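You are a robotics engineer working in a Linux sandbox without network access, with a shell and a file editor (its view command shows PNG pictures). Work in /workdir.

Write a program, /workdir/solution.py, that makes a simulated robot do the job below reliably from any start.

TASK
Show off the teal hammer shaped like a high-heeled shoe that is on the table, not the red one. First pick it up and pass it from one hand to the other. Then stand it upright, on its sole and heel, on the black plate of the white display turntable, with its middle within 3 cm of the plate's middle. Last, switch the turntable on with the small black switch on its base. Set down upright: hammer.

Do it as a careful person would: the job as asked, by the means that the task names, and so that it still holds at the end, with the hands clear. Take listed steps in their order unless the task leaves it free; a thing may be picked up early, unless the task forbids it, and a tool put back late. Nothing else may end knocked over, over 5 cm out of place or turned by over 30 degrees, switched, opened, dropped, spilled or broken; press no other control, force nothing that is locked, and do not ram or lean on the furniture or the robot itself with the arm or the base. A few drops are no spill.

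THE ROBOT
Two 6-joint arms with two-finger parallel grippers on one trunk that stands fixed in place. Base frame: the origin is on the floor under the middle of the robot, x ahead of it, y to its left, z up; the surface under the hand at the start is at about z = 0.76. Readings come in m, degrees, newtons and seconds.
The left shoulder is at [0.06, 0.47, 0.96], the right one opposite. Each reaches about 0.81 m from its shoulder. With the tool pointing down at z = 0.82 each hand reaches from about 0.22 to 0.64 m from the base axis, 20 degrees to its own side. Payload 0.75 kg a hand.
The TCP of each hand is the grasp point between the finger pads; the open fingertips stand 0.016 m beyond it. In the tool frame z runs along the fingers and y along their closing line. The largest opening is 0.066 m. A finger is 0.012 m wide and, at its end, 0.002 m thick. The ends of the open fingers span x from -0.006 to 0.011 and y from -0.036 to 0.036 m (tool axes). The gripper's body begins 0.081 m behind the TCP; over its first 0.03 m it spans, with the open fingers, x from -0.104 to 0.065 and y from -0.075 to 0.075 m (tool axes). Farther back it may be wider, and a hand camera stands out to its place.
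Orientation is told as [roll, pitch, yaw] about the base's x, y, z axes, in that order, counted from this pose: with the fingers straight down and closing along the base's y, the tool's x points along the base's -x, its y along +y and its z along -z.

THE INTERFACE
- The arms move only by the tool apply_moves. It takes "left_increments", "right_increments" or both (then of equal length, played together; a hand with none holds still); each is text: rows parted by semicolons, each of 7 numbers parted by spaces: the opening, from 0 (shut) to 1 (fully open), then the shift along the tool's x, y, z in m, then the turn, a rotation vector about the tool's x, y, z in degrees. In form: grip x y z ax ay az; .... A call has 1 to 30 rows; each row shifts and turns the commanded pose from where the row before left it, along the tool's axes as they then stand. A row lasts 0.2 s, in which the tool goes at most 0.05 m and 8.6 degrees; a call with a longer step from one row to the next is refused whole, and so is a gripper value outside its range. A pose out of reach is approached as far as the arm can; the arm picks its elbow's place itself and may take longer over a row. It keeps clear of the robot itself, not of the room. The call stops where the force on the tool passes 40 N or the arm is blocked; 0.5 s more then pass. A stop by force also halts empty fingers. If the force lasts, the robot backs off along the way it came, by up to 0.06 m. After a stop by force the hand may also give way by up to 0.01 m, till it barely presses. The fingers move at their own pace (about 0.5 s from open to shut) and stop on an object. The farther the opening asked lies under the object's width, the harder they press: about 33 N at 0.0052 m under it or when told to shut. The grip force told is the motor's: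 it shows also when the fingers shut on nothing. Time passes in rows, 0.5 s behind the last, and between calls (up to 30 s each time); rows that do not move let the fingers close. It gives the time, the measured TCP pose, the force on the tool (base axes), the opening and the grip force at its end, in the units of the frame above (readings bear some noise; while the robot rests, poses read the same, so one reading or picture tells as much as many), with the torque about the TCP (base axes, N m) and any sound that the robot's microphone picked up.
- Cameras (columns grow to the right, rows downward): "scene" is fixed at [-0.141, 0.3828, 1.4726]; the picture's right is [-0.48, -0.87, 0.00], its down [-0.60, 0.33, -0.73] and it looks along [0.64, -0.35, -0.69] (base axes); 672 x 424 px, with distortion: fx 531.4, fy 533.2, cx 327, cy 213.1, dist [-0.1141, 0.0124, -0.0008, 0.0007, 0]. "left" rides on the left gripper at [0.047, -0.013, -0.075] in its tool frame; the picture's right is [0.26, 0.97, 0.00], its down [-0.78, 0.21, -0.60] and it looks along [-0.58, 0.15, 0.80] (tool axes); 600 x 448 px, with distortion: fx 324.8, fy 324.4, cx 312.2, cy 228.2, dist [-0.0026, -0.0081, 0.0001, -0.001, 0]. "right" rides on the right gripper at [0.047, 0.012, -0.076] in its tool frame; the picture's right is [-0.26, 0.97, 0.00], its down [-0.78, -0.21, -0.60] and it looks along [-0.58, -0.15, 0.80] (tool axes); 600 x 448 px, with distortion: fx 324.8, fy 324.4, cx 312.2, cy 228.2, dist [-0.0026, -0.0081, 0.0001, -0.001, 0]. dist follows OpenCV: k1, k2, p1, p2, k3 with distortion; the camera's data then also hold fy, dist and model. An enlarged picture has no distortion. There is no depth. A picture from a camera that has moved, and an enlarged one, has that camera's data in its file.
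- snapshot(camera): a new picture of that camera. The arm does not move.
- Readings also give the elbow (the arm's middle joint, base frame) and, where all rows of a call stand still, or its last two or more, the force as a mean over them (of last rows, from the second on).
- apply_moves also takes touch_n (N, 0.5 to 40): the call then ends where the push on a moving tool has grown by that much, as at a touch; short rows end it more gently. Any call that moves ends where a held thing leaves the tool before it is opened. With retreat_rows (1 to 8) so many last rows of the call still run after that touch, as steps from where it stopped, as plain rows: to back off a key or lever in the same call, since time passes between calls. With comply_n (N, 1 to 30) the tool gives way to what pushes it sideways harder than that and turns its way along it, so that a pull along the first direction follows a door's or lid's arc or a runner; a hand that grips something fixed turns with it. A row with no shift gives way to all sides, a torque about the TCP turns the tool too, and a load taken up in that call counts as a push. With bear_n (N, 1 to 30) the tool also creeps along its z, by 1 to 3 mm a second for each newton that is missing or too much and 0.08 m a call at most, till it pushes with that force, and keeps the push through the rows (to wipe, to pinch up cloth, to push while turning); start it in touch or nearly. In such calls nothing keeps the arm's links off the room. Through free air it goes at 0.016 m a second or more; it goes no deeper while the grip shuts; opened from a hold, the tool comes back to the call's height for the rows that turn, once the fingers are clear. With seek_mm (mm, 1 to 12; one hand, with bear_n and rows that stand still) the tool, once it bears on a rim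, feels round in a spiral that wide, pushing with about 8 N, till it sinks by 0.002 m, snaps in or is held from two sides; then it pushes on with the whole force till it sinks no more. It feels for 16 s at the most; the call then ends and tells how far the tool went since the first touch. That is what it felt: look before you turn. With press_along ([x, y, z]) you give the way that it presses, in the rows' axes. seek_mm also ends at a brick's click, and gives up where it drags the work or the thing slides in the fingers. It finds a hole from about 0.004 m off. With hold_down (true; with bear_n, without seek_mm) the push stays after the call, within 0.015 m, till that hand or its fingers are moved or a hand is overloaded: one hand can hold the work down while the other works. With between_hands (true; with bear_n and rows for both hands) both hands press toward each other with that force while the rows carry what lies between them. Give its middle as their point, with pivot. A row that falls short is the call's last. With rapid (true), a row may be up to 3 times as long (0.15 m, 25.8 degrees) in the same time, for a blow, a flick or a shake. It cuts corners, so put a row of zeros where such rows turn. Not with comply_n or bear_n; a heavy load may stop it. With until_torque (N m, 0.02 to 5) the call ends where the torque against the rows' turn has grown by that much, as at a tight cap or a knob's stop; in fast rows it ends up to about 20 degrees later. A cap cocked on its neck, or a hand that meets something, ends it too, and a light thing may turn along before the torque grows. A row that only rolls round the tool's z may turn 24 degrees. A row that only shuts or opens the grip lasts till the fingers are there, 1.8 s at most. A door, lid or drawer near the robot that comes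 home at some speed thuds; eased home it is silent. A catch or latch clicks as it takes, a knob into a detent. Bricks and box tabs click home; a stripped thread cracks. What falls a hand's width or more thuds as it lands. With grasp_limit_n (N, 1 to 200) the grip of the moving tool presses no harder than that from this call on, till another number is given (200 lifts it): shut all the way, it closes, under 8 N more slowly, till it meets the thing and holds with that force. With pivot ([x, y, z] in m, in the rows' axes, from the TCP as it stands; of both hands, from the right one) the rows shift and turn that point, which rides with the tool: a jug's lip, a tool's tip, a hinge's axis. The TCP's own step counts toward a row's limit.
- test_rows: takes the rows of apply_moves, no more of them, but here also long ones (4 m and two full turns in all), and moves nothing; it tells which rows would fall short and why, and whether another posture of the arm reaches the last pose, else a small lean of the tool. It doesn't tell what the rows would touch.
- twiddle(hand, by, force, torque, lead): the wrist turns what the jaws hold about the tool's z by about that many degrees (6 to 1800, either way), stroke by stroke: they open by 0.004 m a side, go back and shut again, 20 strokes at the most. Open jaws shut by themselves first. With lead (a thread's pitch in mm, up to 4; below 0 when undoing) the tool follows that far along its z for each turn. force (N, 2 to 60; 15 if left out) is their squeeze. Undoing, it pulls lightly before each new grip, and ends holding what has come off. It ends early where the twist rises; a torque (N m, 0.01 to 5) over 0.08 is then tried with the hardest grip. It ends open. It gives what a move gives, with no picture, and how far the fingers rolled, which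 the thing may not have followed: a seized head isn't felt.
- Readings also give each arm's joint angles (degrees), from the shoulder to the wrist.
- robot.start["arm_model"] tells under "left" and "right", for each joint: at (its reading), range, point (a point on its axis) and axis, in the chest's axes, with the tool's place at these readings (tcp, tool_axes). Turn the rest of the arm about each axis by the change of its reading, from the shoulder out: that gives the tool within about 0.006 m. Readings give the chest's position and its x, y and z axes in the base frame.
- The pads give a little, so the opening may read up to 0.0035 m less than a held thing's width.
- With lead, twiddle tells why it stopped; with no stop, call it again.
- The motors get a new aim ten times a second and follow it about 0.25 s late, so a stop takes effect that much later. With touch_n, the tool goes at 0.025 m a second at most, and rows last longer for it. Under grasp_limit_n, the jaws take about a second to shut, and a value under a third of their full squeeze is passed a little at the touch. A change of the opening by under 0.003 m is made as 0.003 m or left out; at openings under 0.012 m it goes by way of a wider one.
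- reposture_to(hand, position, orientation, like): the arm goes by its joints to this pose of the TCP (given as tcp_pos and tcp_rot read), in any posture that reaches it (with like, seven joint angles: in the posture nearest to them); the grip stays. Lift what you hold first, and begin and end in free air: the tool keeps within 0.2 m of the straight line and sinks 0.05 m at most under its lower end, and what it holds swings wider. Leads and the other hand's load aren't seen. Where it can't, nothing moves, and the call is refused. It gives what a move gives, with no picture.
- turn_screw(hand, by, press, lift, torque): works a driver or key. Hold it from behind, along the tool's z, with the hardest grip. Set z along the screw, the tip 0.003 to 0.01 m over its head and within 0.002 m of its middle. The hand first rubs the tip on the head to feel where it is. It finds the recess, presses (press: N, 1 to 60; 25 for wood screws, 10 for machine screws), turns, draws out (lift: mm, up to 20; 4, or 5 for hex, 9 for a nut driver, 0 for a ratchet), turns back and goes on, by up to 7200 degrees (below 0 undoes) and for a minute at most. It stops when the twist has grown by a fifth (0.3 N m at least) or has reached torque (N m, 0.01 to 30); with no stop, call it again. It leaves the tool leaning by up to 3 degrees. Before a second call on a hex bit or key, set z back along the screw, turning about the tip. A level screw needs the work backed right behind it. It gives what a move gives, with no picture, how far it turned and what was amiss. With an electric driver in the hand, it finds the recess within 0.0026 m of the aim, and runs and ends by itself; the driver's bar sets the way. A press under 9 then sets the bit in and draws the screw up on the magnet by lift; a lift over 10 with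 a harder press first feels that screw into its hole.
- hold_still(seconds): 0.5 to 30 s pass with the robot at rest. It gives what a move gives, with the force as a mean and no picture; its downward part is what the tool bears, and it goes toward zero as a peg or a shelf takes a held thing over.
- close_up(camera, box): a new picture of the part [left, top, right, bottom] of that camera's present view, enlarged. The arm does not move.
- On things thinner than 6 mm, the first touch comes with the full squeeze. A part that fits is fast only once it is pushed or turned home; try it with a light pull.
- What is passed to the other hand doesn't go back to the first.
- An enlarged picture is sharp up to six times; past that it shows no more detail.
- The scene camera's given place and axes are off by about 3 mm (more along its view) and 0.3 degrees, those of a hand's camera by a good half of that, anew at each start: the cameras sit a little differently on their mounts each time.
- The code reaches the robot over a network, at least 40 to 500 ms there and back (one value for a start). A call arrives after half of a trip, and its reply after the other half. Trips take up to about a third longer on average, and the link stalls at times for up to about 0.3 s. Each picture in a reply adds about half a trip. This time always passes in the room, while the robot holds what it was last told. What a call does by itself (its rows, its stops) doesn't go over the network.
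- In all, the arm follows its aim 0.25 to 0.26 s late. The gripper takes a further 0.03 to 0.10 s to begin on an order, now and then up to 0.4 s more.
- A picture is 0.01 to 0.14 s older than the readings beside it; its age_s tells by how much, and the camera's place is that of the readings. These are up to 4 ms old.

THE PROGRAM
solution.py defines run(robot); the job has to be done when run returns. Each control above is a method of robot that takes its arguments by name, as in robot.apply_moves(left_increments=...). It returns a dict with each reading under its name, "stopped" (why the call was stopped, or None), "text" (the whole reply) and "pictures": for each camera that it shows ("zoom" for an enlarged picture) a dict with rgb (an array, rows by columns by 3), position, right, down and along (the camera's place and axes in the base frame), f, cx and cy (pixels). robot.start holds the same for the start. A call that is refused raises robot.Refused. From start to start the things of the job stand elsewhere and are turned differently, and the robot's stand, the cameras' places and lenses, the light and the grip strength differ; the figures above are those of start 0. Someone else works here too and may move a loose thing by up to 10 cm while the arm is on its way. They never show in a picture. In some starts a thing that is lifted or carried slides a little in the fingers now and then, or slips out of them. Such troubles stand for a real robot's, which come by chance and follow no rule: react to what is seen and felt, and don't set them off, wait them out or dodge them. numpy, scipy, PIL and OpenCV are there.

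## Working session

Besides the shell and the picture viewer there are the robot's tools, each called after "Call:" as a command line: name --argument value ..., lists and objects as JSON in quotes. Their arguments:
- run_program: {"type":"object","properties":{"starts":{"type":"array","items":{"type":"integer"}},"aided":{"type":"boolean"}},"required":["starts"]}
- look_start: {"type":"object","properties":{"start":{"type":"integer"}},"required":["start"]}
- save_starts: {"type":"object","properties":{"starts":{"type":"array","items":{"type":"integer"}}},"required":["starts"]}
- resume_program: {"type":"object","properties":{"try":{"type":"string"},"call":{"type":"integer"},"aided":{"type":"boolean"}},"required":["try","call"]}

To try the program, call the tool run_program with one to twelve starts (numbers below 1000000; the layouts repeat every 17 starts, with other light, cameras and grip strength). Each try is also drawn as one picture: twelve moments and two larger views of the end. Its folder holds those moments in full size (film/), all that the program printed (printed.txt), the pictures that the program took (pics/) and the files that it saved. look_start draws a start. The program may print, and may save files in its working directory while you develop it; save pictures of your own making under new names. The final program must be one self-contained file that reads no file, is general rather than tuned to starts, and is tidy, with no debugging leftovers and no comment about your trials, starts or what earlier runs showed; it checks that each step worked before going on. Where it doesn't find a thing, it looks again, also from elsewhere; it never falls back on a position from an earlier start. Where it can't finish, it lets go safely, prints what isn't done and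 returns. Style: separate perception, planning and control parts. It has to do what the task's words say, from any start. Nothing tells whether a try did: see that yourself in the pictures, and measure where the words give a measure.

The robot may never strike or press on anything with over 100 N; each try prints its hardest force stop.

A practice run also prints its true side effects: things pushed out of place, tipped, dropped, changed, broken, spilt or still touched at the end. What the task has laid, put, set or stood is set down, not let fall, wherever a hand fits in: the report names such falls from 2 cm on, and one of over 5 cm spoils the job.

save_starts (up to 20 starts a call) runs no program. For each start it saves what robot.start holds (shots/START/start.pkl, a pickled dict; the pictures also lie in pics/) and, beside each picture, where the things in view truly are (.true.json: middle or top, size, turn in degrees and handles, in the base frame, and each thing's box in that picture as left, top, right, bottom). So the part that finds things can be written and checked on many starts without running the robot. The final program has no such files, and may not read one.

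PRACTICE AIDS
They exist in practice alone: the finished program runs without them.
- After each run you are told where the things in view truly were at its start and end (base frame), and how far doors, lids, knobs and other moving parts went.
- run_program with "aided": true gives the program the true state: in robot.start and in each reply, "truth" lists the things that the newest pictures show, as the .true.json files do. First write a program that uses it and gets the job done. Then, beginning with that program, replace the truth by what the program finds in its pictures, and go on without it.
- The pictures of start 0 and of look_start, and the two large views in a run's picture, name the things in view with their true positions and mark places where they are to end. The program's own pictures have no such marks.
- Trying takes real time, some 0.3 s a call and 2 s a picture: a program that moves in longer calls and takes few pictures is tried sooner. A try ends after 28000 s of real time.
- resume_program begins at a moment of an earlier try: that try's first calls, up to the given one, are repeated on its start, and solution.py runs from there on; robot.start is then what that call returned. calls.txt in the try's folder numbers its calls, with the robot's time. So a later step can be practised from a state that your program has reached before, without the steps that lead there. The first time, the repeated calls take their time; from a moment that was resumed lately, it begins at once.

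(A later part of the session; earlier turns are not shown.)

Call:
run_program --starts '[510,511,512,513,514,515,516,517,518,519,520,521]' --aided false

```text
start 510: the program ran to its end; ended at 116 s after 76 calls; force stops 0; side effects: none; picture: runs/028_start510/film.png
truly, at the start (base frame, m): shoe hammer middle [0.384, 0.336, 0.798], turned 0.0 degrees; turntable top top [0.47, 0.1, 0.801], turned 180.0 degrees; turntable switch middle [0.375, 0.101, 0.784], turned to -10.0 degrees (shut -10.0, open 10.0); turntable plate middle [0.47, 0.1, 0.797], turned to 0.0 degrees (shut 0.0, open 360.0); display turntable middle [0.45, 0.1, 0.776], turned 180.0 degrees; shoe hammer middle [0.435, -0.24, 0.798], turned 0.0 degrees; stock box lid middle [0.52, 0.795, 0.815], turned -98.0 degrees; stock box middle [0.52, 0.795, 0.79], turned -98.0 degrees; order pad middle [0.32, 0.826, 0.766], turned -86.0 degrees; stock box lid middle [0.4, -0.426, 0.815], turned -89.0 degrees
truly, at the end (base frame, m): shoe hammer middle [0.486, 0.098, 0.839], turned -1.0 degrees; turntable top top [0.469, 0.101, 0.801], turned 119.0 degrees; turntable switch middle [0.374, 0.102, 0.784], turned to 10.0 degrees (shut -10.0, open 10.0); stock box lid middle [0.4, -0.426, 0.815], turned -89.0 degrees; shoe hammer middle [0.435, -0.24, 0.798], turned 0.0 degrees; stock box middle [0.4, -0.426, 0.79], turned -89.0 degrees; turntable plate middle [0.469, 0.101, 0.797], turned to 299.5 degrees (shut 0.0, open 360.0); display turntable middle [0.449, 0.101, 0.776], turned 179.0 degrees
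truly, parts that move: turntable switch turns from -10 (shut) to 10 (open) degrees: -10 at the start, -10 to 10 on the way, 10 at the end; turntable plate turns from 0 (shut) to 360 (open) degrees: 0 at the start, 0 to 299.5 on the way, 299.5 at the end
The shoe has been passed and stands on the turning plate.

start 511: the program ran to its end; ended at 88 s after 85 calls; force stops 0; side effects: none; picture: runs/028_start511/film.png
truly, at the start (base frame, m): shoe hammer middle [0.474, 0.321, 0.798], turned 0.0 degrees; turntable top top [0.47, 0.05, 0.801], turned 180.0 degrees; turntable switch middle [0.375, 0.051, 0.784], turned to -10.0 degrees (shut -10.0, open 10.0); turntable plate middle [0.47, 0.05, 0.797], turned to 0.0 degrees (shut 0.0, open 360.0); display turntable middle [0.45, 0.05, 0.776], turned 180.0 degrees; shoe hammer middle [0.435, -0.293, 0.798], turned 0.0 degrees; stock box lid middle [0.52, 0.745, 0.815], turned -98.0 degrees; stock box middle [0.52, 0.745, 0.79], turned -98.0 degrees
truly, at the end (base frame, m): shoe hammer middle [0.474, 0.036, 0.839], turned -64.0 degrees; turntable top top [0.47, 0.051, 0.801], turned 36.0 degrees; turntable switch middle [0.375, 0.052, 0.784], turned to 10.0 degrees (shut -10.0, open 10.0); shoe hammer middle [0.435, -0.293, 0.798], turned 0.0 degrees; stock box lid middle [0.4, -0.476, 0.815], turned -89.0 degrees; stock box middle [0.4, -0.476, 0.79], turned -89.0 degrees; turntable plate middle [0.47, 0.051, 0.797], turned to 216.5 degrees (shut 0.0, open 360.0); display turntable middle [0.45, 0.051, 0.776], turned 179.0 degrees
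truly, parts that move: turntable switch turns from -10 (shut) to 10 (open) degrees: -10 at the start, -10 to 10 on the way, 10 at the end; turntable plate turns from 0 (shut) to 360 (open) degrees: 0 at the start, -0.2 to 216.5 on the way, 216.5 at the end
The shoe has been passed and stands on the turning plate.

start 512: the program ran to its end; ended at 79 s after 75 calls; force stops 0; side effects: none; picture: runs/028_start512/film.png
truly, at the start (base frame, m): shoe hammer middle [0.399, 0.331, 0.798], turned 0.0 degrees; turntable top top [0.47, 0.15, 0.801], turned 180.0 degrees; turntable switch middle [0.375, 0.151, 0.784], turned to -10.0 degrees (shut -10.0, open 10.0); turntable plate middle [0.47, 0.15, 0.797], turned to 0.0 degrees (shut 0.0, open 360.0); shoe hammer middle [0.487, -0.11, 0.798], turned 0.0 degrees; display turntable middle [0.45, 0.15, 0.776], turned 180.0 degrees; stock box lid middle [0.4, -0.376, 0.815], turned -89.0 degrees
truly, at the end (base frame, m): shoe hammer middle [0.46, 0.138, 0.839], turned -124.0 degrees; turntable switch middle [0.375, 0.15, 0.784], turned to 10.0 degrees (shut -10.0, open 10.0); stock box lid middle [0.4, -0.376, 0.815], turned -89.0 degrees; stock box middle [0.4, -0.376, 0.79], turned -89.0 degrees; turntable plate middle [0.47, 0.15, 0.797], turned to 196.1 degrees (shut 0.0, open 360.0); shoe hammer middle [0.487, -0.11, 0.798], turned 0.0 degrees; display turntable middle [0.45, 0.15, 0.776], turned 180.0 degrees
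truly, parts that move: turntable switch turns from -10 (shut) to 10 (open) degrees: -10 at the start, -10 to 10 on the way, 10 at the end; turntable plate turns from 0 (shut) to 360 (open) degrees: 0 at the start, -0.2 to 196.1 on the way, 196.1 at the end
The shoe has been passed and stands on the turning plate.

start 513: the program ran to its end; ended at 230 s after 148 calls; force stops 0; side effects: none; picture: runs/028_start513/film.png
truly, at the start (base frame, m): shoe hammer middle [0.48, 0.321, 0.798], turned 0.0 degrees; turntable top top [0.47, 0.1, 0.801], turned 180.0 degrees; turntable switch middle [0.375, 0.101, 0.784], turned to -10.0 degrees (shut -10.0, open 10.0); shoe hammer middle [0.435, -0.197, 0.798], turned 0.0 degrees; turntable plate middle [0.47, 0.1, 0.797], turned to 0.0 degrees (shut 0.0, open 360.0); display turntable middle [0.45, 0.1, 0.776], turned 180.0 degrees
truly, at the end (base frame, m): shoe hammer middle [0.483, 0.097, 0.839], turned -12.0 degrees; turntable top top [0.47, 0.099, 0.801], turned 100.0 degrees; turntable switch middle [0.375, 0.1, 0.784], turned to 10.0 degrees (shut -10.0, open 10.0); stock box lid middle [0.4, -0.426, 0.815], turned -89.0 degrees; shoe hammer middle [0.435, -0.197, 0.798], turned 0.0 degrees; stock box middle [0.4, -0.426, 0.79], turned -89.0 degrees; turntable plate middle [0.47, 0.099, 0.797], turned to 281.3 degrees (shut 0.0, open 360.0); display turntable middle [0.45, 0.1, 0.776], turned 179.0 degrees
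truly, parts that move: turntable switch turns from -10 (shut) to 10 (open) degrees: -10 at the start, -10 to 10 on the way, 10 at the end; turntable plate turns from 0 (shut) to 360 (open) degrees: 0 at the start, 0 to 281.3 on the way, 281.3 at the end
Trouble: the shoe has left the left hand.
The shoe has been passed and stands on the turning plate.

start 514: the program ran to its end; ended at 90 s after 90 calls; force stops 0; side effects: none; picture: runs/028_start514/film.png
truly, at the start (base frame, m): shoe hammer middle [0.509, 0.363, 0.798], turned 0.0 degrees; turntable top top [0.47, 0.05, 0.801], turned 180.0 degrees; turntable switch middle [0.375, 0.051, 0.784], turned to -10.0 degrees (shut -10.0, open 10.0); turntable plate middle [0.47, 0.05, 0.797], turned to 0.0 degrees (shut 0.0, open 360.0); display turntable middle [0.45, 0.05, 0.776], turned 180.0 degrees; shoe hammer middle [0.488, -0.21, 0.798], turned 0.0 degrees; stock box lid middle [0.52, 0.745, 0.815], turned -98.0 degrees; stock box middle [0.52, 0.745, 0.79], turned -98.0 degrees
truly, at the end (base frame, m): shoe hammer middle [0.478, 0.042, 0.839], turned -54.0 degrees; turntable top top [0.469, 0.051, 0.801], turned 37.0 degrees; turntable switch middle [0.374, 0.052, 0.784], turned to 10.0 degrees (shut -10.0, open 10.0); stock box lid middle [0.4, -0.476, 0.815], turned -89.0 degrees; shoe hammer middle [0.488, -0.21, 0.798], turned 0.0 degrees; stock box middle [0.4, -0.476, 0.79], turned -89.0 degrees; turntable plate middle [0.469, 0.051, 0.797], turned to 217.8 degrees (shut 0.0, open 360.0); display turntable middle [0.449, 0.051, 0.776], turned 179.0 degrees
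truly, parts that move: turntable switch turns from -10 (shut) to 10 (open) degrees: -10 at the start, -10 to 10 on the way, 10 at the end; turntable plate turns from 0 (shut) to 360 (open) degrees: 0 at the start, 0 to 217.8 on the way, 217.8 at the end
The shoe has been passed and stands on the turning plate.

start 515: the program ran to its end; ended at 102 s after 87 calls; force stops 0; side effects: none; picture: runs/028_start515/film.png
truly, at the start (base frame, m): shoe hammer middle [0.391, 0.238, 0.798], turned 0.0 degrees; turntable top top [0.47, 0.1, 0.801], turned 180.0 degrees; turntable switch middle [0.375, 0.101, 0.784], turned to -10.0 degrees (shut -10.0, open 10.0); turntable plate middle [0.47, 0.1, 0.797], turned to 0.0 degrees (shut 0.0, open 360.0); display turntable middle [0.45, 0.1, 0.776], turned 180.0 degrees; shoe hammer middle [0.489, -0.16, 0.798], turned 0.0 degrees
truly, at the end (base frame, m): shoe hammer middle [0.472, 0.087, 0.839], turned -79.0 degrees; turntable top top [0.47, 0.1, 0.801], turned 41.0 degrees; turntable switch middle [0.375, 0.101, 0.784], turned to 10.0 degrees (shut -10.0, open 10.0); stock box lid middle [0.4, -0.426, 0.815], turned -89.0 degrees; stock box middle [0.4, -0.426, 0.79], turned -89.0 degrees; shoe hammer middle [0.489, -0.16, 0.798], turned 0.0 degrees; turntable plate middle [0.47, 0.1, 0.797], turned to 221.1 degrees (shut 0.0, open 360.0); display turntable middle [0.45, 0.101, 0.776], turned 180.0 degrees
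truly, parts that move: turntable switch turns from -10 (shut) to 10 (open) degrees: -10 at the start, -10 to 10 on the way, 10 at the end; turntable plate turns from 0 (shut) to 360 (open) degrees: 0 at the start, -0.2 to 221.1 on the way, 221.1 at the end
Trouble: the shoe isn't seen where it was.
The shoe has been passed and stands on the turning plate.

start 516: the program ran to its end; ended at 116 s after 76 calls; force stops 0; side effects: none; picture: runs/028_start516/film.png
truly, at the start (base frame, m): shoe hammer middle [0.394, 0.372, 0.798], turned 0.0 degrees; turntable top top [0.47, 0.05, 0.801], turned 180.0 degrees; turntable switch middle [0.375, 0.051, 0.784], turned to -10.0 degrees (shut -10.0, open 10.0); turntable plate middle [0.47, 0.05, 0.797], turned to 0.0 degrees (shut 0.0, open 360.0); display turntable middle [0.45, 0.05, 0.776], turned 180.0 degrees; shoe hammer middle [0.326, -0.21, 0.798], turned 0.0 degrees
truly, at the end (base frame, m): shoe hammer middle [0.483, 0.055, 0.839], turned 27.0 degrees; turntable top top [0.47, 0.051, 0.801], turned 127.0 degrees; turntable switch middle [0.375, 0.052, 0.784], turned to 10.0 degrees (shut -10.0, open 10.0); shoe hammer middle [0.326, -0.21, 0.798], turned 0.0 degrees; stock box lid middle [0.4, -0.476, 0.815], turned -89.0 degrees; stock box middle [0.4, -0.476, 0.79], turned -89.0 degrees; turntable plate middle [0.47, 0.051, 0.797], turned to 308.2 degrees (shut 0.0, open 360.0); display turntable middle [0.45, 0.051, 0.776], turned 179.0 degrees
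truly, parts that move: turntable switch turns from -10 (shut) to 10 (open) degrees: -10 at the start, -10 to 10 on the way, 10 at the end; turntable plate turns from 0 (shut) to 360 (open) degrees: 0 at the start, 0 to 308.2 on the way, 308.2 at the end
The shoe has been passed and stands on the turning plate.

start 517: the program ran to its end; ended at 94 s after 87 calls; force stops 1, the hardest at 40 N; side effects: none; picture: runs/028_start517/film.png
truly, at the start (base frame, m): shoe hammer middle [0.503, 0.266, 0.798], turned 0.0 degrees; turntable top top [0.52, 0.05, 0.801], turned 180.0 degrees; turntable switch middle [0.425, 0.051, 0.784], turned to -10.0 degrees (shut -10.0, open 10.0); turntable plate middle [0.52, 0.05, 0.797], turned to 0.0 degrees (shut 0.0, open 360.0); display turntable middle [0.5, 0.05, 0.776], turned 180.0 degrees; shoe hammer middle [0.485, -0.277, 0.798], turned 0.0 degrees
truly, at the end (base frame, m): shoe hammer middle [0.527, 0.042, 0.839], turned -60.0 degrees; turntable top top [0.52, 0.05, 0.801], turned 60.0 degrees; turntable switch middle [0.425, 0.051, 0.784], turned to 10.0 degrees (shut -10.0, open 10.0); shoe hammer middle [0.485, -0.277, 0.798], turned 0.0 degrees; stock box lid middle [0.45, -0.476, 0.815], turned -89.0 degrees; stock box middle [0.45, -0.476, 0.79], turned -89.0 degrees; turntable plate middle [0.52, 0.05, 0.797], turned to 240.2 degrees (shut 0.0, open 360.0); display turntable middle [0.5, 0.051, 0.776], turned 179.0 degrees
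truly, parts that move: turntable switch turns from -10 (shut) to 10 (open) degrees: -10 at the start, -10 to 10 on the way, 10 at the end; turntable plate turns from 0 (shut) to 360 (open) degrees: 0 at the start, 0 to 240.2 on the way, 240.2 at the end
Trouble: the right arm was stopped: stopped in row 1 (right hand): the force on the tool passed its limit at 40 N (the readings are from after the stop) (hand on the other arm); the commanded pose is now the measured one.
The shoe has been passed and stands on the turning plate.

start 518: the program ran to its end; ended at 96 s after 77 calls; force stops 0; side effects: none; picture: runs/028_start518/film.png
truly, at the start (base frame, m): shoe hammer middle [0.369, 0.334, 0.798], turned 0.0 degrees; turntable top top [0.47, 0.05, 0.801], turned 180.0 degrees; turntable switch middle [0.375, 0.051, 0.784], turned to -10.0 degrees (shut -10.0, open 10.0); turntable plate middle [0.47, 0.05, 0.797], turned to 0.0 degrees (shut 0.0, open 360.0); display turntable middle [0.45, 0.05, 0.776], turned 180.0 degrees; shoe hammer middle [0.372, -0.21, 0.798], turned 0.0 degrees
truly, at the end (base frame, m): shoe hammer middle [0.485, 0.05, 0.839], turned 6.0 degrees; turntable top top [0.47, 0.051, 0.801], turned 107.0 degrees; turntable switch middle [0.375, 0.051, 0.784], turned to 10.0 degrees (shut -10.0, open 10.0); shoe hammer middle [0.372, -0.21, 0.798], turned 0.0 degrees; stock box lid middle [0.4, -0.476, 0.815], turned -89.0 degrees; stock box middle [0.4, -0.476, 0.79], turned -89.0 degrees
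truly, parts that move: turntable switch turns from -10 (shut) to 10 (open) degrees: -10 at the start, -10 to 10 on the way, 10 at the end; turntable plate turns from 0 (shut) to 360 (open) degrees: 0 at the start, 0 to 44.9 on the way, 44.9 at the end
The shoe has been passed and stands on the turning plate.

start 519: the program ran to its end; ended at 92 s after 88 calls; force stops 0; side effects: none; picture: runs/028_start519/film.png
truly, at the start (base frame, m): shoe hammer middle [0.394, 0.186, 0.798], turned 0.0 degrees; turntable top top [0.47, 0.05, 0.801], turned 180.0 degrees; turntable switch middle [0.375, 0.051, 0.784], turned to -10.0 degrees (shut -10.0, open 10.0); shoe hammer middle [0.397, -0.21, 0.798], turned 0.0 degrees; turntable plate middle [0.47, 0.05, 0.797], turned to 0.0 degrees (shut 0.0, open 360.0); display turntable middle [0.45, 0.05, 0.776], turned 180.0 degrees; stock box lid middle [0.52, 0.745, 0.815], turned -98.0 degrees; stock box middle [0.52, 0.745, 0.79], turned -98.0 degrees; stock box lid middle [0.4, -0.476, 0.815], turned -89.0 degrees
truly, at the end (base frame, m): shoe hammer middle [0.478, 0.036, 0.839], turned -58.0 degrees; turntable top top [0.471, 0.05, 0.801], turned 43.0 degrees; turntable switch middle [0.376, 0.049, 0.784], turned to 10.0 degrees (shut -10.0, open 10.0); shoe hammer middle [0.397, -0.21, 0.798], turned 0.0 degrees; stock box lid middle [0.4, -0.476, 0.815], turned -89.0 degrees; stock box middle [0.4, -0.476, 0.79], turned -89.0 degrees; turntable plate middle [0.471, 0.05, 0.797], turned to 222.6 degrees (shut 0.0, open 360.0); display turntable middle [0.451, 0.05, 0.776], turned -180.0 degrees
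truly, parts that move: turntable switch turns from -10 (shut) to 10 (open) degrees: -10 at the start, -10 to 10 on the way, 10 at the end; turntable plate turns from 0 (shut) to 360 (open) degrees: 0 at the start, 0 to 222.6 on the way, 222.6 at the end
Trouble: the shoe isn't seen where it was.
The shoe has been passed and stands on the turning plate.

start 520: the program ran to its end; ended at 101 s after 76 calls; force stops 0; side effects: none; picture: runs/028_start520/film.png
truly, at the start (base frame, m): shoe hammer middle [0.424, 0.227, 0.798], turned 0.0 degrees; turntable top top [0.47, 0.05, 0.801], turned 180.0 degrees; turntable switch middle [0.375, 0.051, 0.784], turned to -10.0 degrees (shut -10.0, open 10.0); turntable plate middle [0.47, 0.05, 0.797], turned to 0.0 degrees (shut 0.0, open 360.0); display turntable middle [0.45, 0.05, 0.776], turned 180.0 degrees; shoe hammer middle [0.435, -0.281, 0.798], turned 0.0 degrees
truly, at the end (base frame, m): shoe hammer middle [0.484, 0.047, 0.839], turned 2.0 degrees; turntable top top [0.47, 0.05, 0.801], turned 102.0 degrees; turntable switch middle [0.375, 0.05, 0.784], turned to 10.0 degrees (shut -10.0, open 10.0); shoe hammer middle [0.435, -0.281, 0.798], turned 0.0 degrees; stock box lid middle [0.4, -0.476, 0.815], turned -89.0 degrees; stock box middle [0.4, -0.476, 0.79], turned -89.0 degrees; turntable plate middle [0.47, 0.05, 0.797], turned to 282.3 degrees (shut 0.0, open 360.0); display turntable middle [0.45, 0.05, 0.776], turned 180.0 degrees
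truly, parts that move: turntable switch turns from -10 (shut) to 10 (open) degrees: -10 at the start, -10 to 10 on the way, 10 at the end; turntable plate turns from 0 (shut) to 360 (open) degrees: 0 at the start, 0 to 282.3 on the way, 282.3 at the end
The shoe has been passed and stands on the turning plate.

start 521: the program ran to its end; ended at 105 s after 77 calls; force stops 0; side effects: none; picture: runs/028_start521/film.png
truly, at the start (base frame, m): shoe hammer middle [0.462, 0.32, 0.798], turned 0.0 degrees; turntable top top [0.47, 0.05, 0.801], turned 180.0 degrees; turntable switch middle [0.375, 0.051, 0.784], turned to -10.0 degrees (shut -10.0, open 10.0); shoe hammer middle [0.435, -0.128, 0.798], turned 0.0 degrees; turntable plate middle [0.47, 0.05, 0.797], turned to 0.0 degrees (shut 0.0, open 360.0); display turntable middle [0.45, 0.05, 0.776], turned 180.0 degrees; stock box lid middle [0.52, 0.745, 0.815], turned -98.0 degrees
truly, at the end (base frame, m): shoe hammer middle [0.484, 0.048, 0.839], turned -2.0 degrees; turntable top top [0.469, 0.051, 0.801], turned 100.0 degrees; turntable switch middle [0.374, 0.052, 0.784], turned to 10.0 degrees (shut -10.0, open 10.0); stock box lid middle [0.4, -0.476, 0.815], turned -89.0 degrees; shoe hammer middle [0.435, -0.128, 0.798], turned 0.0 degrees; stock box middle [0.4, -0.476, 0.79], turned -89.0 degrees; turntable plate middle [0.469, 0.051, 0.797], turned to 280.8 degrees (shut 0.0, open 360.0); display turntable middle [0.449, 0.051, 0.776], turned 179.0 degrees
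truly, parts that move: turntable switch turns from -10 (shut) to 10 (open) degrees: -10 at the start, -10 to 10 on the way, 10 at the end; turntable plate turns from 0 (shut) to 360 (open) degrees: 0 at the start, 0 to 280.8 on the way, 280.8 at the end
The shoe has been passed and stands on the turning plate.
```

```bash
cd /workdir && cp solution.py old/solution_028.py; ls runs/028_start517 runs/028_start517/pics | head -80; cut -c1-220 runs/028_start517/calls.txt | head -60
```

```text
runs/028_start517:
calls.txt
film
film.png
pics
printed.txt
solution.py

runs/028_start517/pics:
000_left.json
000_left.png
000_right.json
000_right.png
000_scene.json
000_scene.png
001_scene.json
001_scene.png
002_zoom.json
002_zoom.png
003_right.json
003_right.png
004_right.json
004_right.png
005_scene.json
005_scene.png
006_zoom.json
006_zoom.png
010_left.json
010_left.png
012_left.json
012_left.png
015_left.json
015_left.png
017_left.json
017_left.png
019_left.json
019_left.png
022_left.json
022_left.png
024_left.json
024_left.png
025_zoom.json
025_zoom.png
027_zoom.json
027_zoom.png
031_right.json
031_right.png
033_right.json
033_right.png
035_right.json
035_right.png
037_right.json
037_right.png
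042_right.json
042_right.png
045_right.json
045_right.png
046_left.json
046_left.png
047_zoom.json
047_zoom.png
054_right.json
054_right.png
056_right.json
056_right.png
057_left.json
057_left.png
058_zoom.json
058_zoom.png
063_zoom.json
063_zoom.png
064_right.json
064_right.png
065_left.json
065_left.png
066_zoom.json
066_zoom.png
076_zoom.json
076_zoom.png
079_zoom.json
1 0.2 s snapshot
2 0.7 s close_up
3 1.2 s snapshot
4 1.4 s snapshot
5 2.4 s snapshot
6 2.9 s close_up
7 7.5 s apply_moves
8 11.2 s apply_moves
9 11.3 s snapshot
10 12.4 s apply_moves
11 12.6 s snapshot
12 13.7 s apply_moves
13 13.8 s snapshot
14 15.0 s apply_moves
15 15.1 s snapshot
16 16.7 s apply_moves
17 16.8 s snapshot
18 19.0 s apply_moves
19 19.1 s snapshot
20 23.8 s apply_moves
21 23.9 s snapshot
22 24.3 s close_up
23 24.5 s close_up
24 25.7 s apply_moves
25 30.1 s apply_moves
26 30.2 s snapshot
27 31.4 s apply_moves
28 31.4 s snapshot
29 32.6 s apply_moves
30 32.7 s snapshot
31 33.9 s apply_moves
32 34.0 s snapshot
33 35.9 s apply_moves
34 37.0 s apply_moves
35 38.5 s apply_moves
36 38.6 s snapshot
37 41.6 s apply_moves
38 41.8 s snapshot
39 42.1 s snapshot
40 42.3 s close_up
41 43.6 s apply_moves
42 44.9 s apply_moves
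43 45.9 s apply_moves
44 46.9 s apply_moves
45 47.8 s apply_moves
46 47.9 s snapshot
47 49.6 s apply_moves
48 49.7 s snapshot
49 50.0 s snapshot
50 50.2 s close_up
51 51.4 s apply_moves
52 52.4 s apply_moves
53 53.2 s apply_moves
54 53.3 s close_up
55 53.5 s snapshot
56 53.8 s snapshot
57 54.0 s close_up
58 55.0 s apply_moves
59 55.8 s apply_moves
60 57.2 s apply_moves
```

View /workdir/runs/028_start517/film.png

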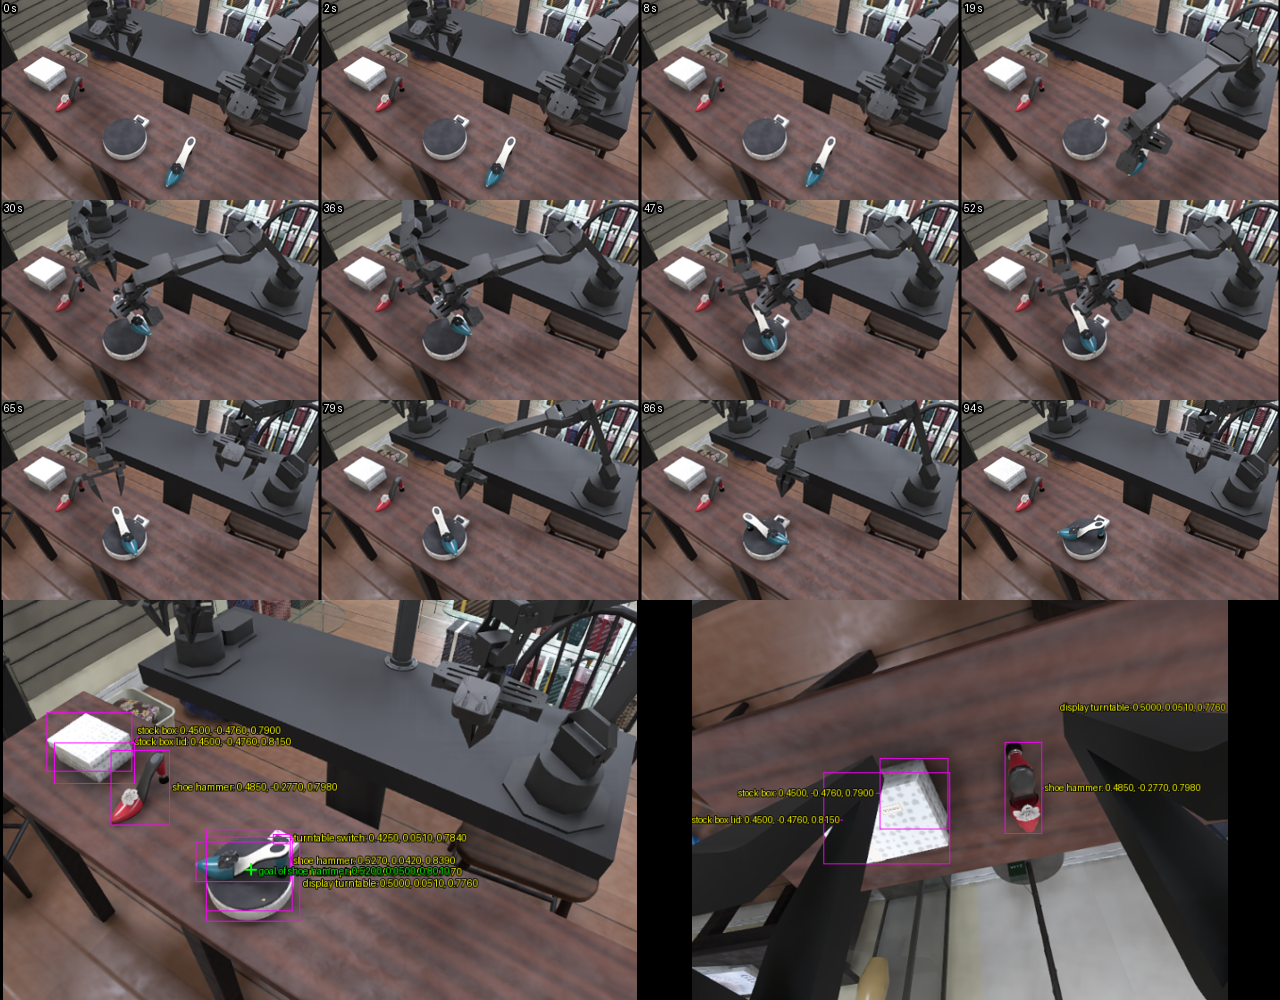

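View /workdir/runs/028_start513/film.png

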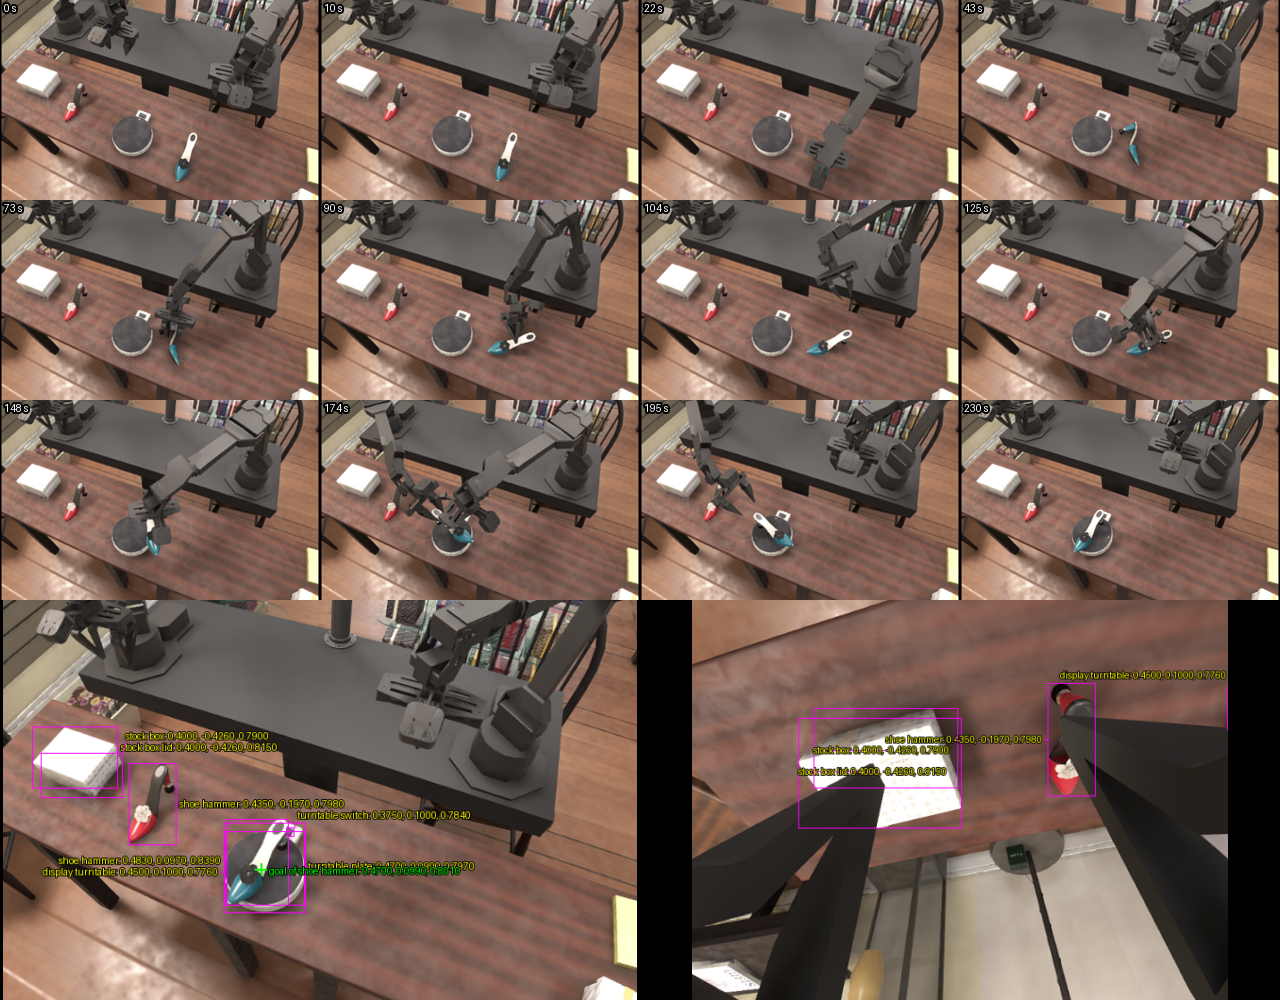

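```bash
cd /workdir && ls runs/028_start517/film; cat dev/tail.py; cat dev/sum.py; ls dev
```

```text
00_0s.png
01_2s.png
02_8s.png
03_19s.png
04_30s.png
05_36s.png
06_47s.png
07_52s.png
08_65s.png
09_79s.png
10_86s.png
11_94s.png
import pickle as _pickle, time as _time, traceback as _tb
np.set_printoptions(precision=4, suppress=True, linewidth=200)
_L = {}
class Logged:
    def __init__(self, robot):
        self._r = robot; self.start = robot.start; self.Refused = robot.Refused; self.n = 0; self.time = 0; self.last = None
        self._keep('start', {}, robot.start)
    def _keep(self, name, args, reply):
        self.time = reply.get('time', self.time); self.last = reply
        with open('log.pkl', 'ab') as f: _pickle.dump(('', name, args, reply), f)
    def __getattr__(self, name):
        def call(**k):
            r = getattr(self._r, name)(**k); self.n += 1; self._keep(name, k, r); return r
        return call
def note(*a):
    with open('notes.txt', 'a') as f: print('%3d %5.1f' % (_L['r'].n, _L['r'].time), *a, file=f)
def mm(v): return (np.asarray(v) * 1000).round(1)
def ps(T): return '%s %s' % (T[:3, 3].round(4), Rotation.from_matrix(T[:3, :3]).as_euler('xyz', degrees=True).round(1))
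def truth():
    c = [t for t in _L['r'].last.get('truth', []) if t['name'] == 'shoe hammer' and t['centre'][1] > -0.1]
    return ' '.join('TRUE %s yaw %s tilt %s' % (t['centre'], t['yaw'], t['tilt']) for t in c)
def draw(view, mesh, T, img=None, col=(255, 255, 0)):
    img = view.rgb.copy() if img is None else img; C = inverse(view.pose) @ T; o = outline(mesh, C, view, 200)
    if o is not None:
        for p in view.distorted(view.pixels(apply(C, o.points))): cv2.circle(img, (int(round(p[0])), int(round(p[1]))), 1, col, -1)
    return img
_wrapv = View.__init__
def _vinit(self, *a, **k): _wrapv(self, *a, **k); self.made = (a, k)
View.__init__ = _vinit
_track = track
def track(mesh, guesses, views, *a, **k):
    f = _track(mesh, guesses, views, *a, **k); g = guesses[0]
    name = 'shoe' if mesh is SHOE else 'tt'
    note('   track', name, 'm %.2f sh %.2f' % (f.match, f.shown), 'd', mm(apply(f.pose, mesh.middle) - apply(g, mesh.middle)), turn_between(g, f.pose).round(1),
         *(['| belief', apply(g, mesh.middle).round(4), round(heading(g[:3, 0]), 1), round(angle_between(g[:3, 2], UP), 1), truth()] if mesh is SHOE else []))
    _L['k'] = _L.get('k', 0) + 1
    for k, v in enumerate(views): cv2.imwrite('tr_%03d_%s%d.jpg' % (_L['r'].n, name, k), draw(v, mesh, f.pose)[..., ::-1])
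    with open('tracks.pkl', 'ab') as o: _pickle.dump((_L['r'].n, name, f.pose, f.match, [v.made for v in views]), o)
    return f
def _wrap(cls, name, before=None, after=None):
    old = getattr(cls, name)
    def new(self, *a, **k):
        if before: before(self, *a, **k)
        r = old(self, *a, **k)
        if after: after(self, r, *a, **k)
        return r
    setattr(cls, name, new)
def _follow(self, r, route, **k):
    last = _L['r'].last
    note('      move', self.side, len(route), 'miss', mm(self.pose[:3, 3] - route[-1][:3, 3]), turn_between(route[-1], self.pose).round(1), 'op', self.opening, 'F', last[self.side + '_wrist_force'], [x for x in last if 'reach' in x or 'sound' in x and note('SOUND', last[x])] or '')
_wrap(Arm, 'follow', after=_follow)
_wrap(Arm, 'correct', after=lambda s, r, *a: note('   bias', s.side, mm((inverse(s.reading) @ s.pose)[:3, 3]), turn_between(np.eye(4), inverse(s.reading) @ s.pose).round(1)))
_wrap(Arm, 'set_grip', after=lambda s, r, o: note('  grip', s.side, o, s.opening))
_wrap(Arm, 'lower_till_it_bears', before=lambda s, *a: note('  lower', s.side), after=lambda s, r, *a: note('  bears at', ps(s.pose @ s.held)))
_wrap(Job, 'check_hold', after=lambda s, r, arm, *a: note('   held', arm.side, r, ps(inverse(arm.held) @ pose(turn=POINTING_DOWN))))
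_wrap(Job, 'pick', before=lambda s, arm, g: note('PICK', arm.side, ps(g.tool @ pose(turn=POINTING_DOWN)), g.opening))
_wrap(Job, 'pass_over', before=lambda s, p: note('PASS', round(p.ease, 2), ps(p.shoe), ps(p.taker.tool @ pose(turn=POINTING_DOWN))))
_wrap(Job, 'put', before=lambda s, arm, p, *a: note('PUT', arm.side, ps(p)))
_wrap(Job, 'flip_switch', before=lambda s, on: note('SWITCH', on))
_wrap(Job, 'travel', before=lambda s, arm, g: note('  travel', arm.side, g[:3, 3].round(3)))
_wrap(Job, 'watch', before=lambda s, *a: note('  watch'))
_wrap(Job, 'find_red_shoe', after=lambda s, r: note('red', None if s.planner.red_shoe is None else ps(s.planner.red_shoe)))
_wrap(Eyes, 'find', after=lambda s, r, mesh, *a: note('FOUND', 'shoe' if mesh is SHOE else 'tt', None if r is None else (ps(r), apply(r, mesh.middle).round(4).tolist()), truth() if mesh is SHOE else ''))
_wrap(Eyes, 'misses', after=lambda s, r, *a: note('confirm', not r))
_wrap(Eyes, 'plate_turns', after=lambda s, r, *a: note('TURNS', r))
_wrap(Eyes, 'lens_offset', after=lambda s, r, arm: note('lens', arm.side, mm(r)))
_wrap(Trouble, '__init__', after=lambda s, r, *a: note('TROUBLE', *a))
_run = run
def run(robot):
    _L['r'] = Logged(robot)
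    try: _run(_L['r'])
    except Exception: note(_tb.format_exc()); raise
    note('END')
import sys,glob,re
for d in sorted(glob.glob(f'/workdir/runs/{sys.argv[1]}*')):
    try: L=open(d+'/notes.txt').read().splitlines()
    except Exception: continue
    out=[];mins=[]
    for l in L:
        w=l.split()
        if len(w)<3: out.append(l); continue
        if w[2] in('PICK','PUT'): out.append('%s:%s-%s'%(w[0],w[2],w[3][0]))
        elif w[2] in('PASS','SWITCH','END'): out.append(w[0]+':'+w[2])
        elif w[2]=='TROUBLE': out.append(w[0]+':!'+' '.join(w[3:])[:60]+'!')
        elif w[2]=='confirm' and w[3]=='False': out.append(w[0]+':unconfirmed')
        elif w[2]=='Traceback': out.append('CRASH')
        elif w[2]=='track':
            if float(w[5])<0.65: out.append('%s:(%s %s)'%(w[0],w[3],w[5]))
            elif w[3]=='shoe':
                v=[float(x) for x in re.search(r'd \[(.*?)\]',l).group(1).split()]
        elif w[2]=='held':
            v=[float(x) for x in re.search(r'\[(.*?)\]',l).group(1).split()]
            if mins and mins[0]==w[3] and max(abs(a-b) for a,b in zip(v,mins[1]))>0.005 and int(w[0])-mins[2]<9: out.append('%s:slid%s%s'%(w[0],w[3][0],[round((a-b)*1000) for a,b in zip(v,mins[1])]))
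            mins=[w[3],v,int(w[0])]
    print(d.split('/')[-1],' '.join(out))
P.pkl
P2.pkl
a1.py
after.sh
bias.pkl
biasfit.py
biasfit2.py
box.py
build.py
cases.pkl
cases.py
drop.py
dropr.py
drops.sh
e1.py
e2.py
e3.py
e4.py
fit.png
fitfinger.py
fitshoe.py
fitshoe2.py
fittt.py
k1.py
k2.py
lag.py
lay.py
left.png
lib.py
logtail.py
many.py
mid.py
midr.py
o.png
o2.png
res.pkl
rescore.py
s8.png
scenes0.png
scenes1.png
sub.py
sum.py
t_cases.py
t_clear.py
t_clear2.py
t_clear3.py
t_conf.py
t_find.py
t_lie.py
t_plan.py
t_starts.py
t_take.py
t_take2.py
tail.py
tri.py
trs.py
v1.py
v2.py
v_cases.py
z.png
```

```bash
cd /workdir && python3 - <<'E'
from PIL import Image
import glob
d='runs/028_start517/pics/'
n=['042_right','045_right','046_left','047_zoom','054_right','056_right','057_left','058_zoom','037_right']
W,H=500,374
im=Image.new('RGB',(W*3,H*3))
for i,k in enumerate(n):
    im.paste(Image.open(d+k+'.png').resize((W,H)),((i%3)*W,(i//3)*H))
im.save('/tmp/m517.png')
E
cat runs/028_start517/pics/045_right.json; cat runs/028_start517/pics/046_left.json
```

```text
{"position": [0.4483, -0.0604, 0.9481], "right": [-0.7693, 0.625, 0.133], "down": [0.3018, 0.1718, 0.9378], "along": [0.5633, 0.7615, -0.3208], "f": 324.8, "cx": 312.2, "cy": 228.2, "fy": 324.4, "dist": [-0.0026, -0.0081, 0.0001, -0.001, 0], "model": "radial", "age_s": 0.049}{"position": [0.4959, 0.0505, 1.0384], "right": [-0.9904, -0.1057, 0.0885], "down": [-0.0709, 0.9412, 0.3304], "along": [-0.1183, 0.321, -0.9396], "f": 324.8, "cx": 312.2, "cy": 228.2, "fy": 324.4, "dist": [-0.0026, -0.0081, 0.0001, -0.001, 0], "model": "radial", "age_s": 0.055}
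```

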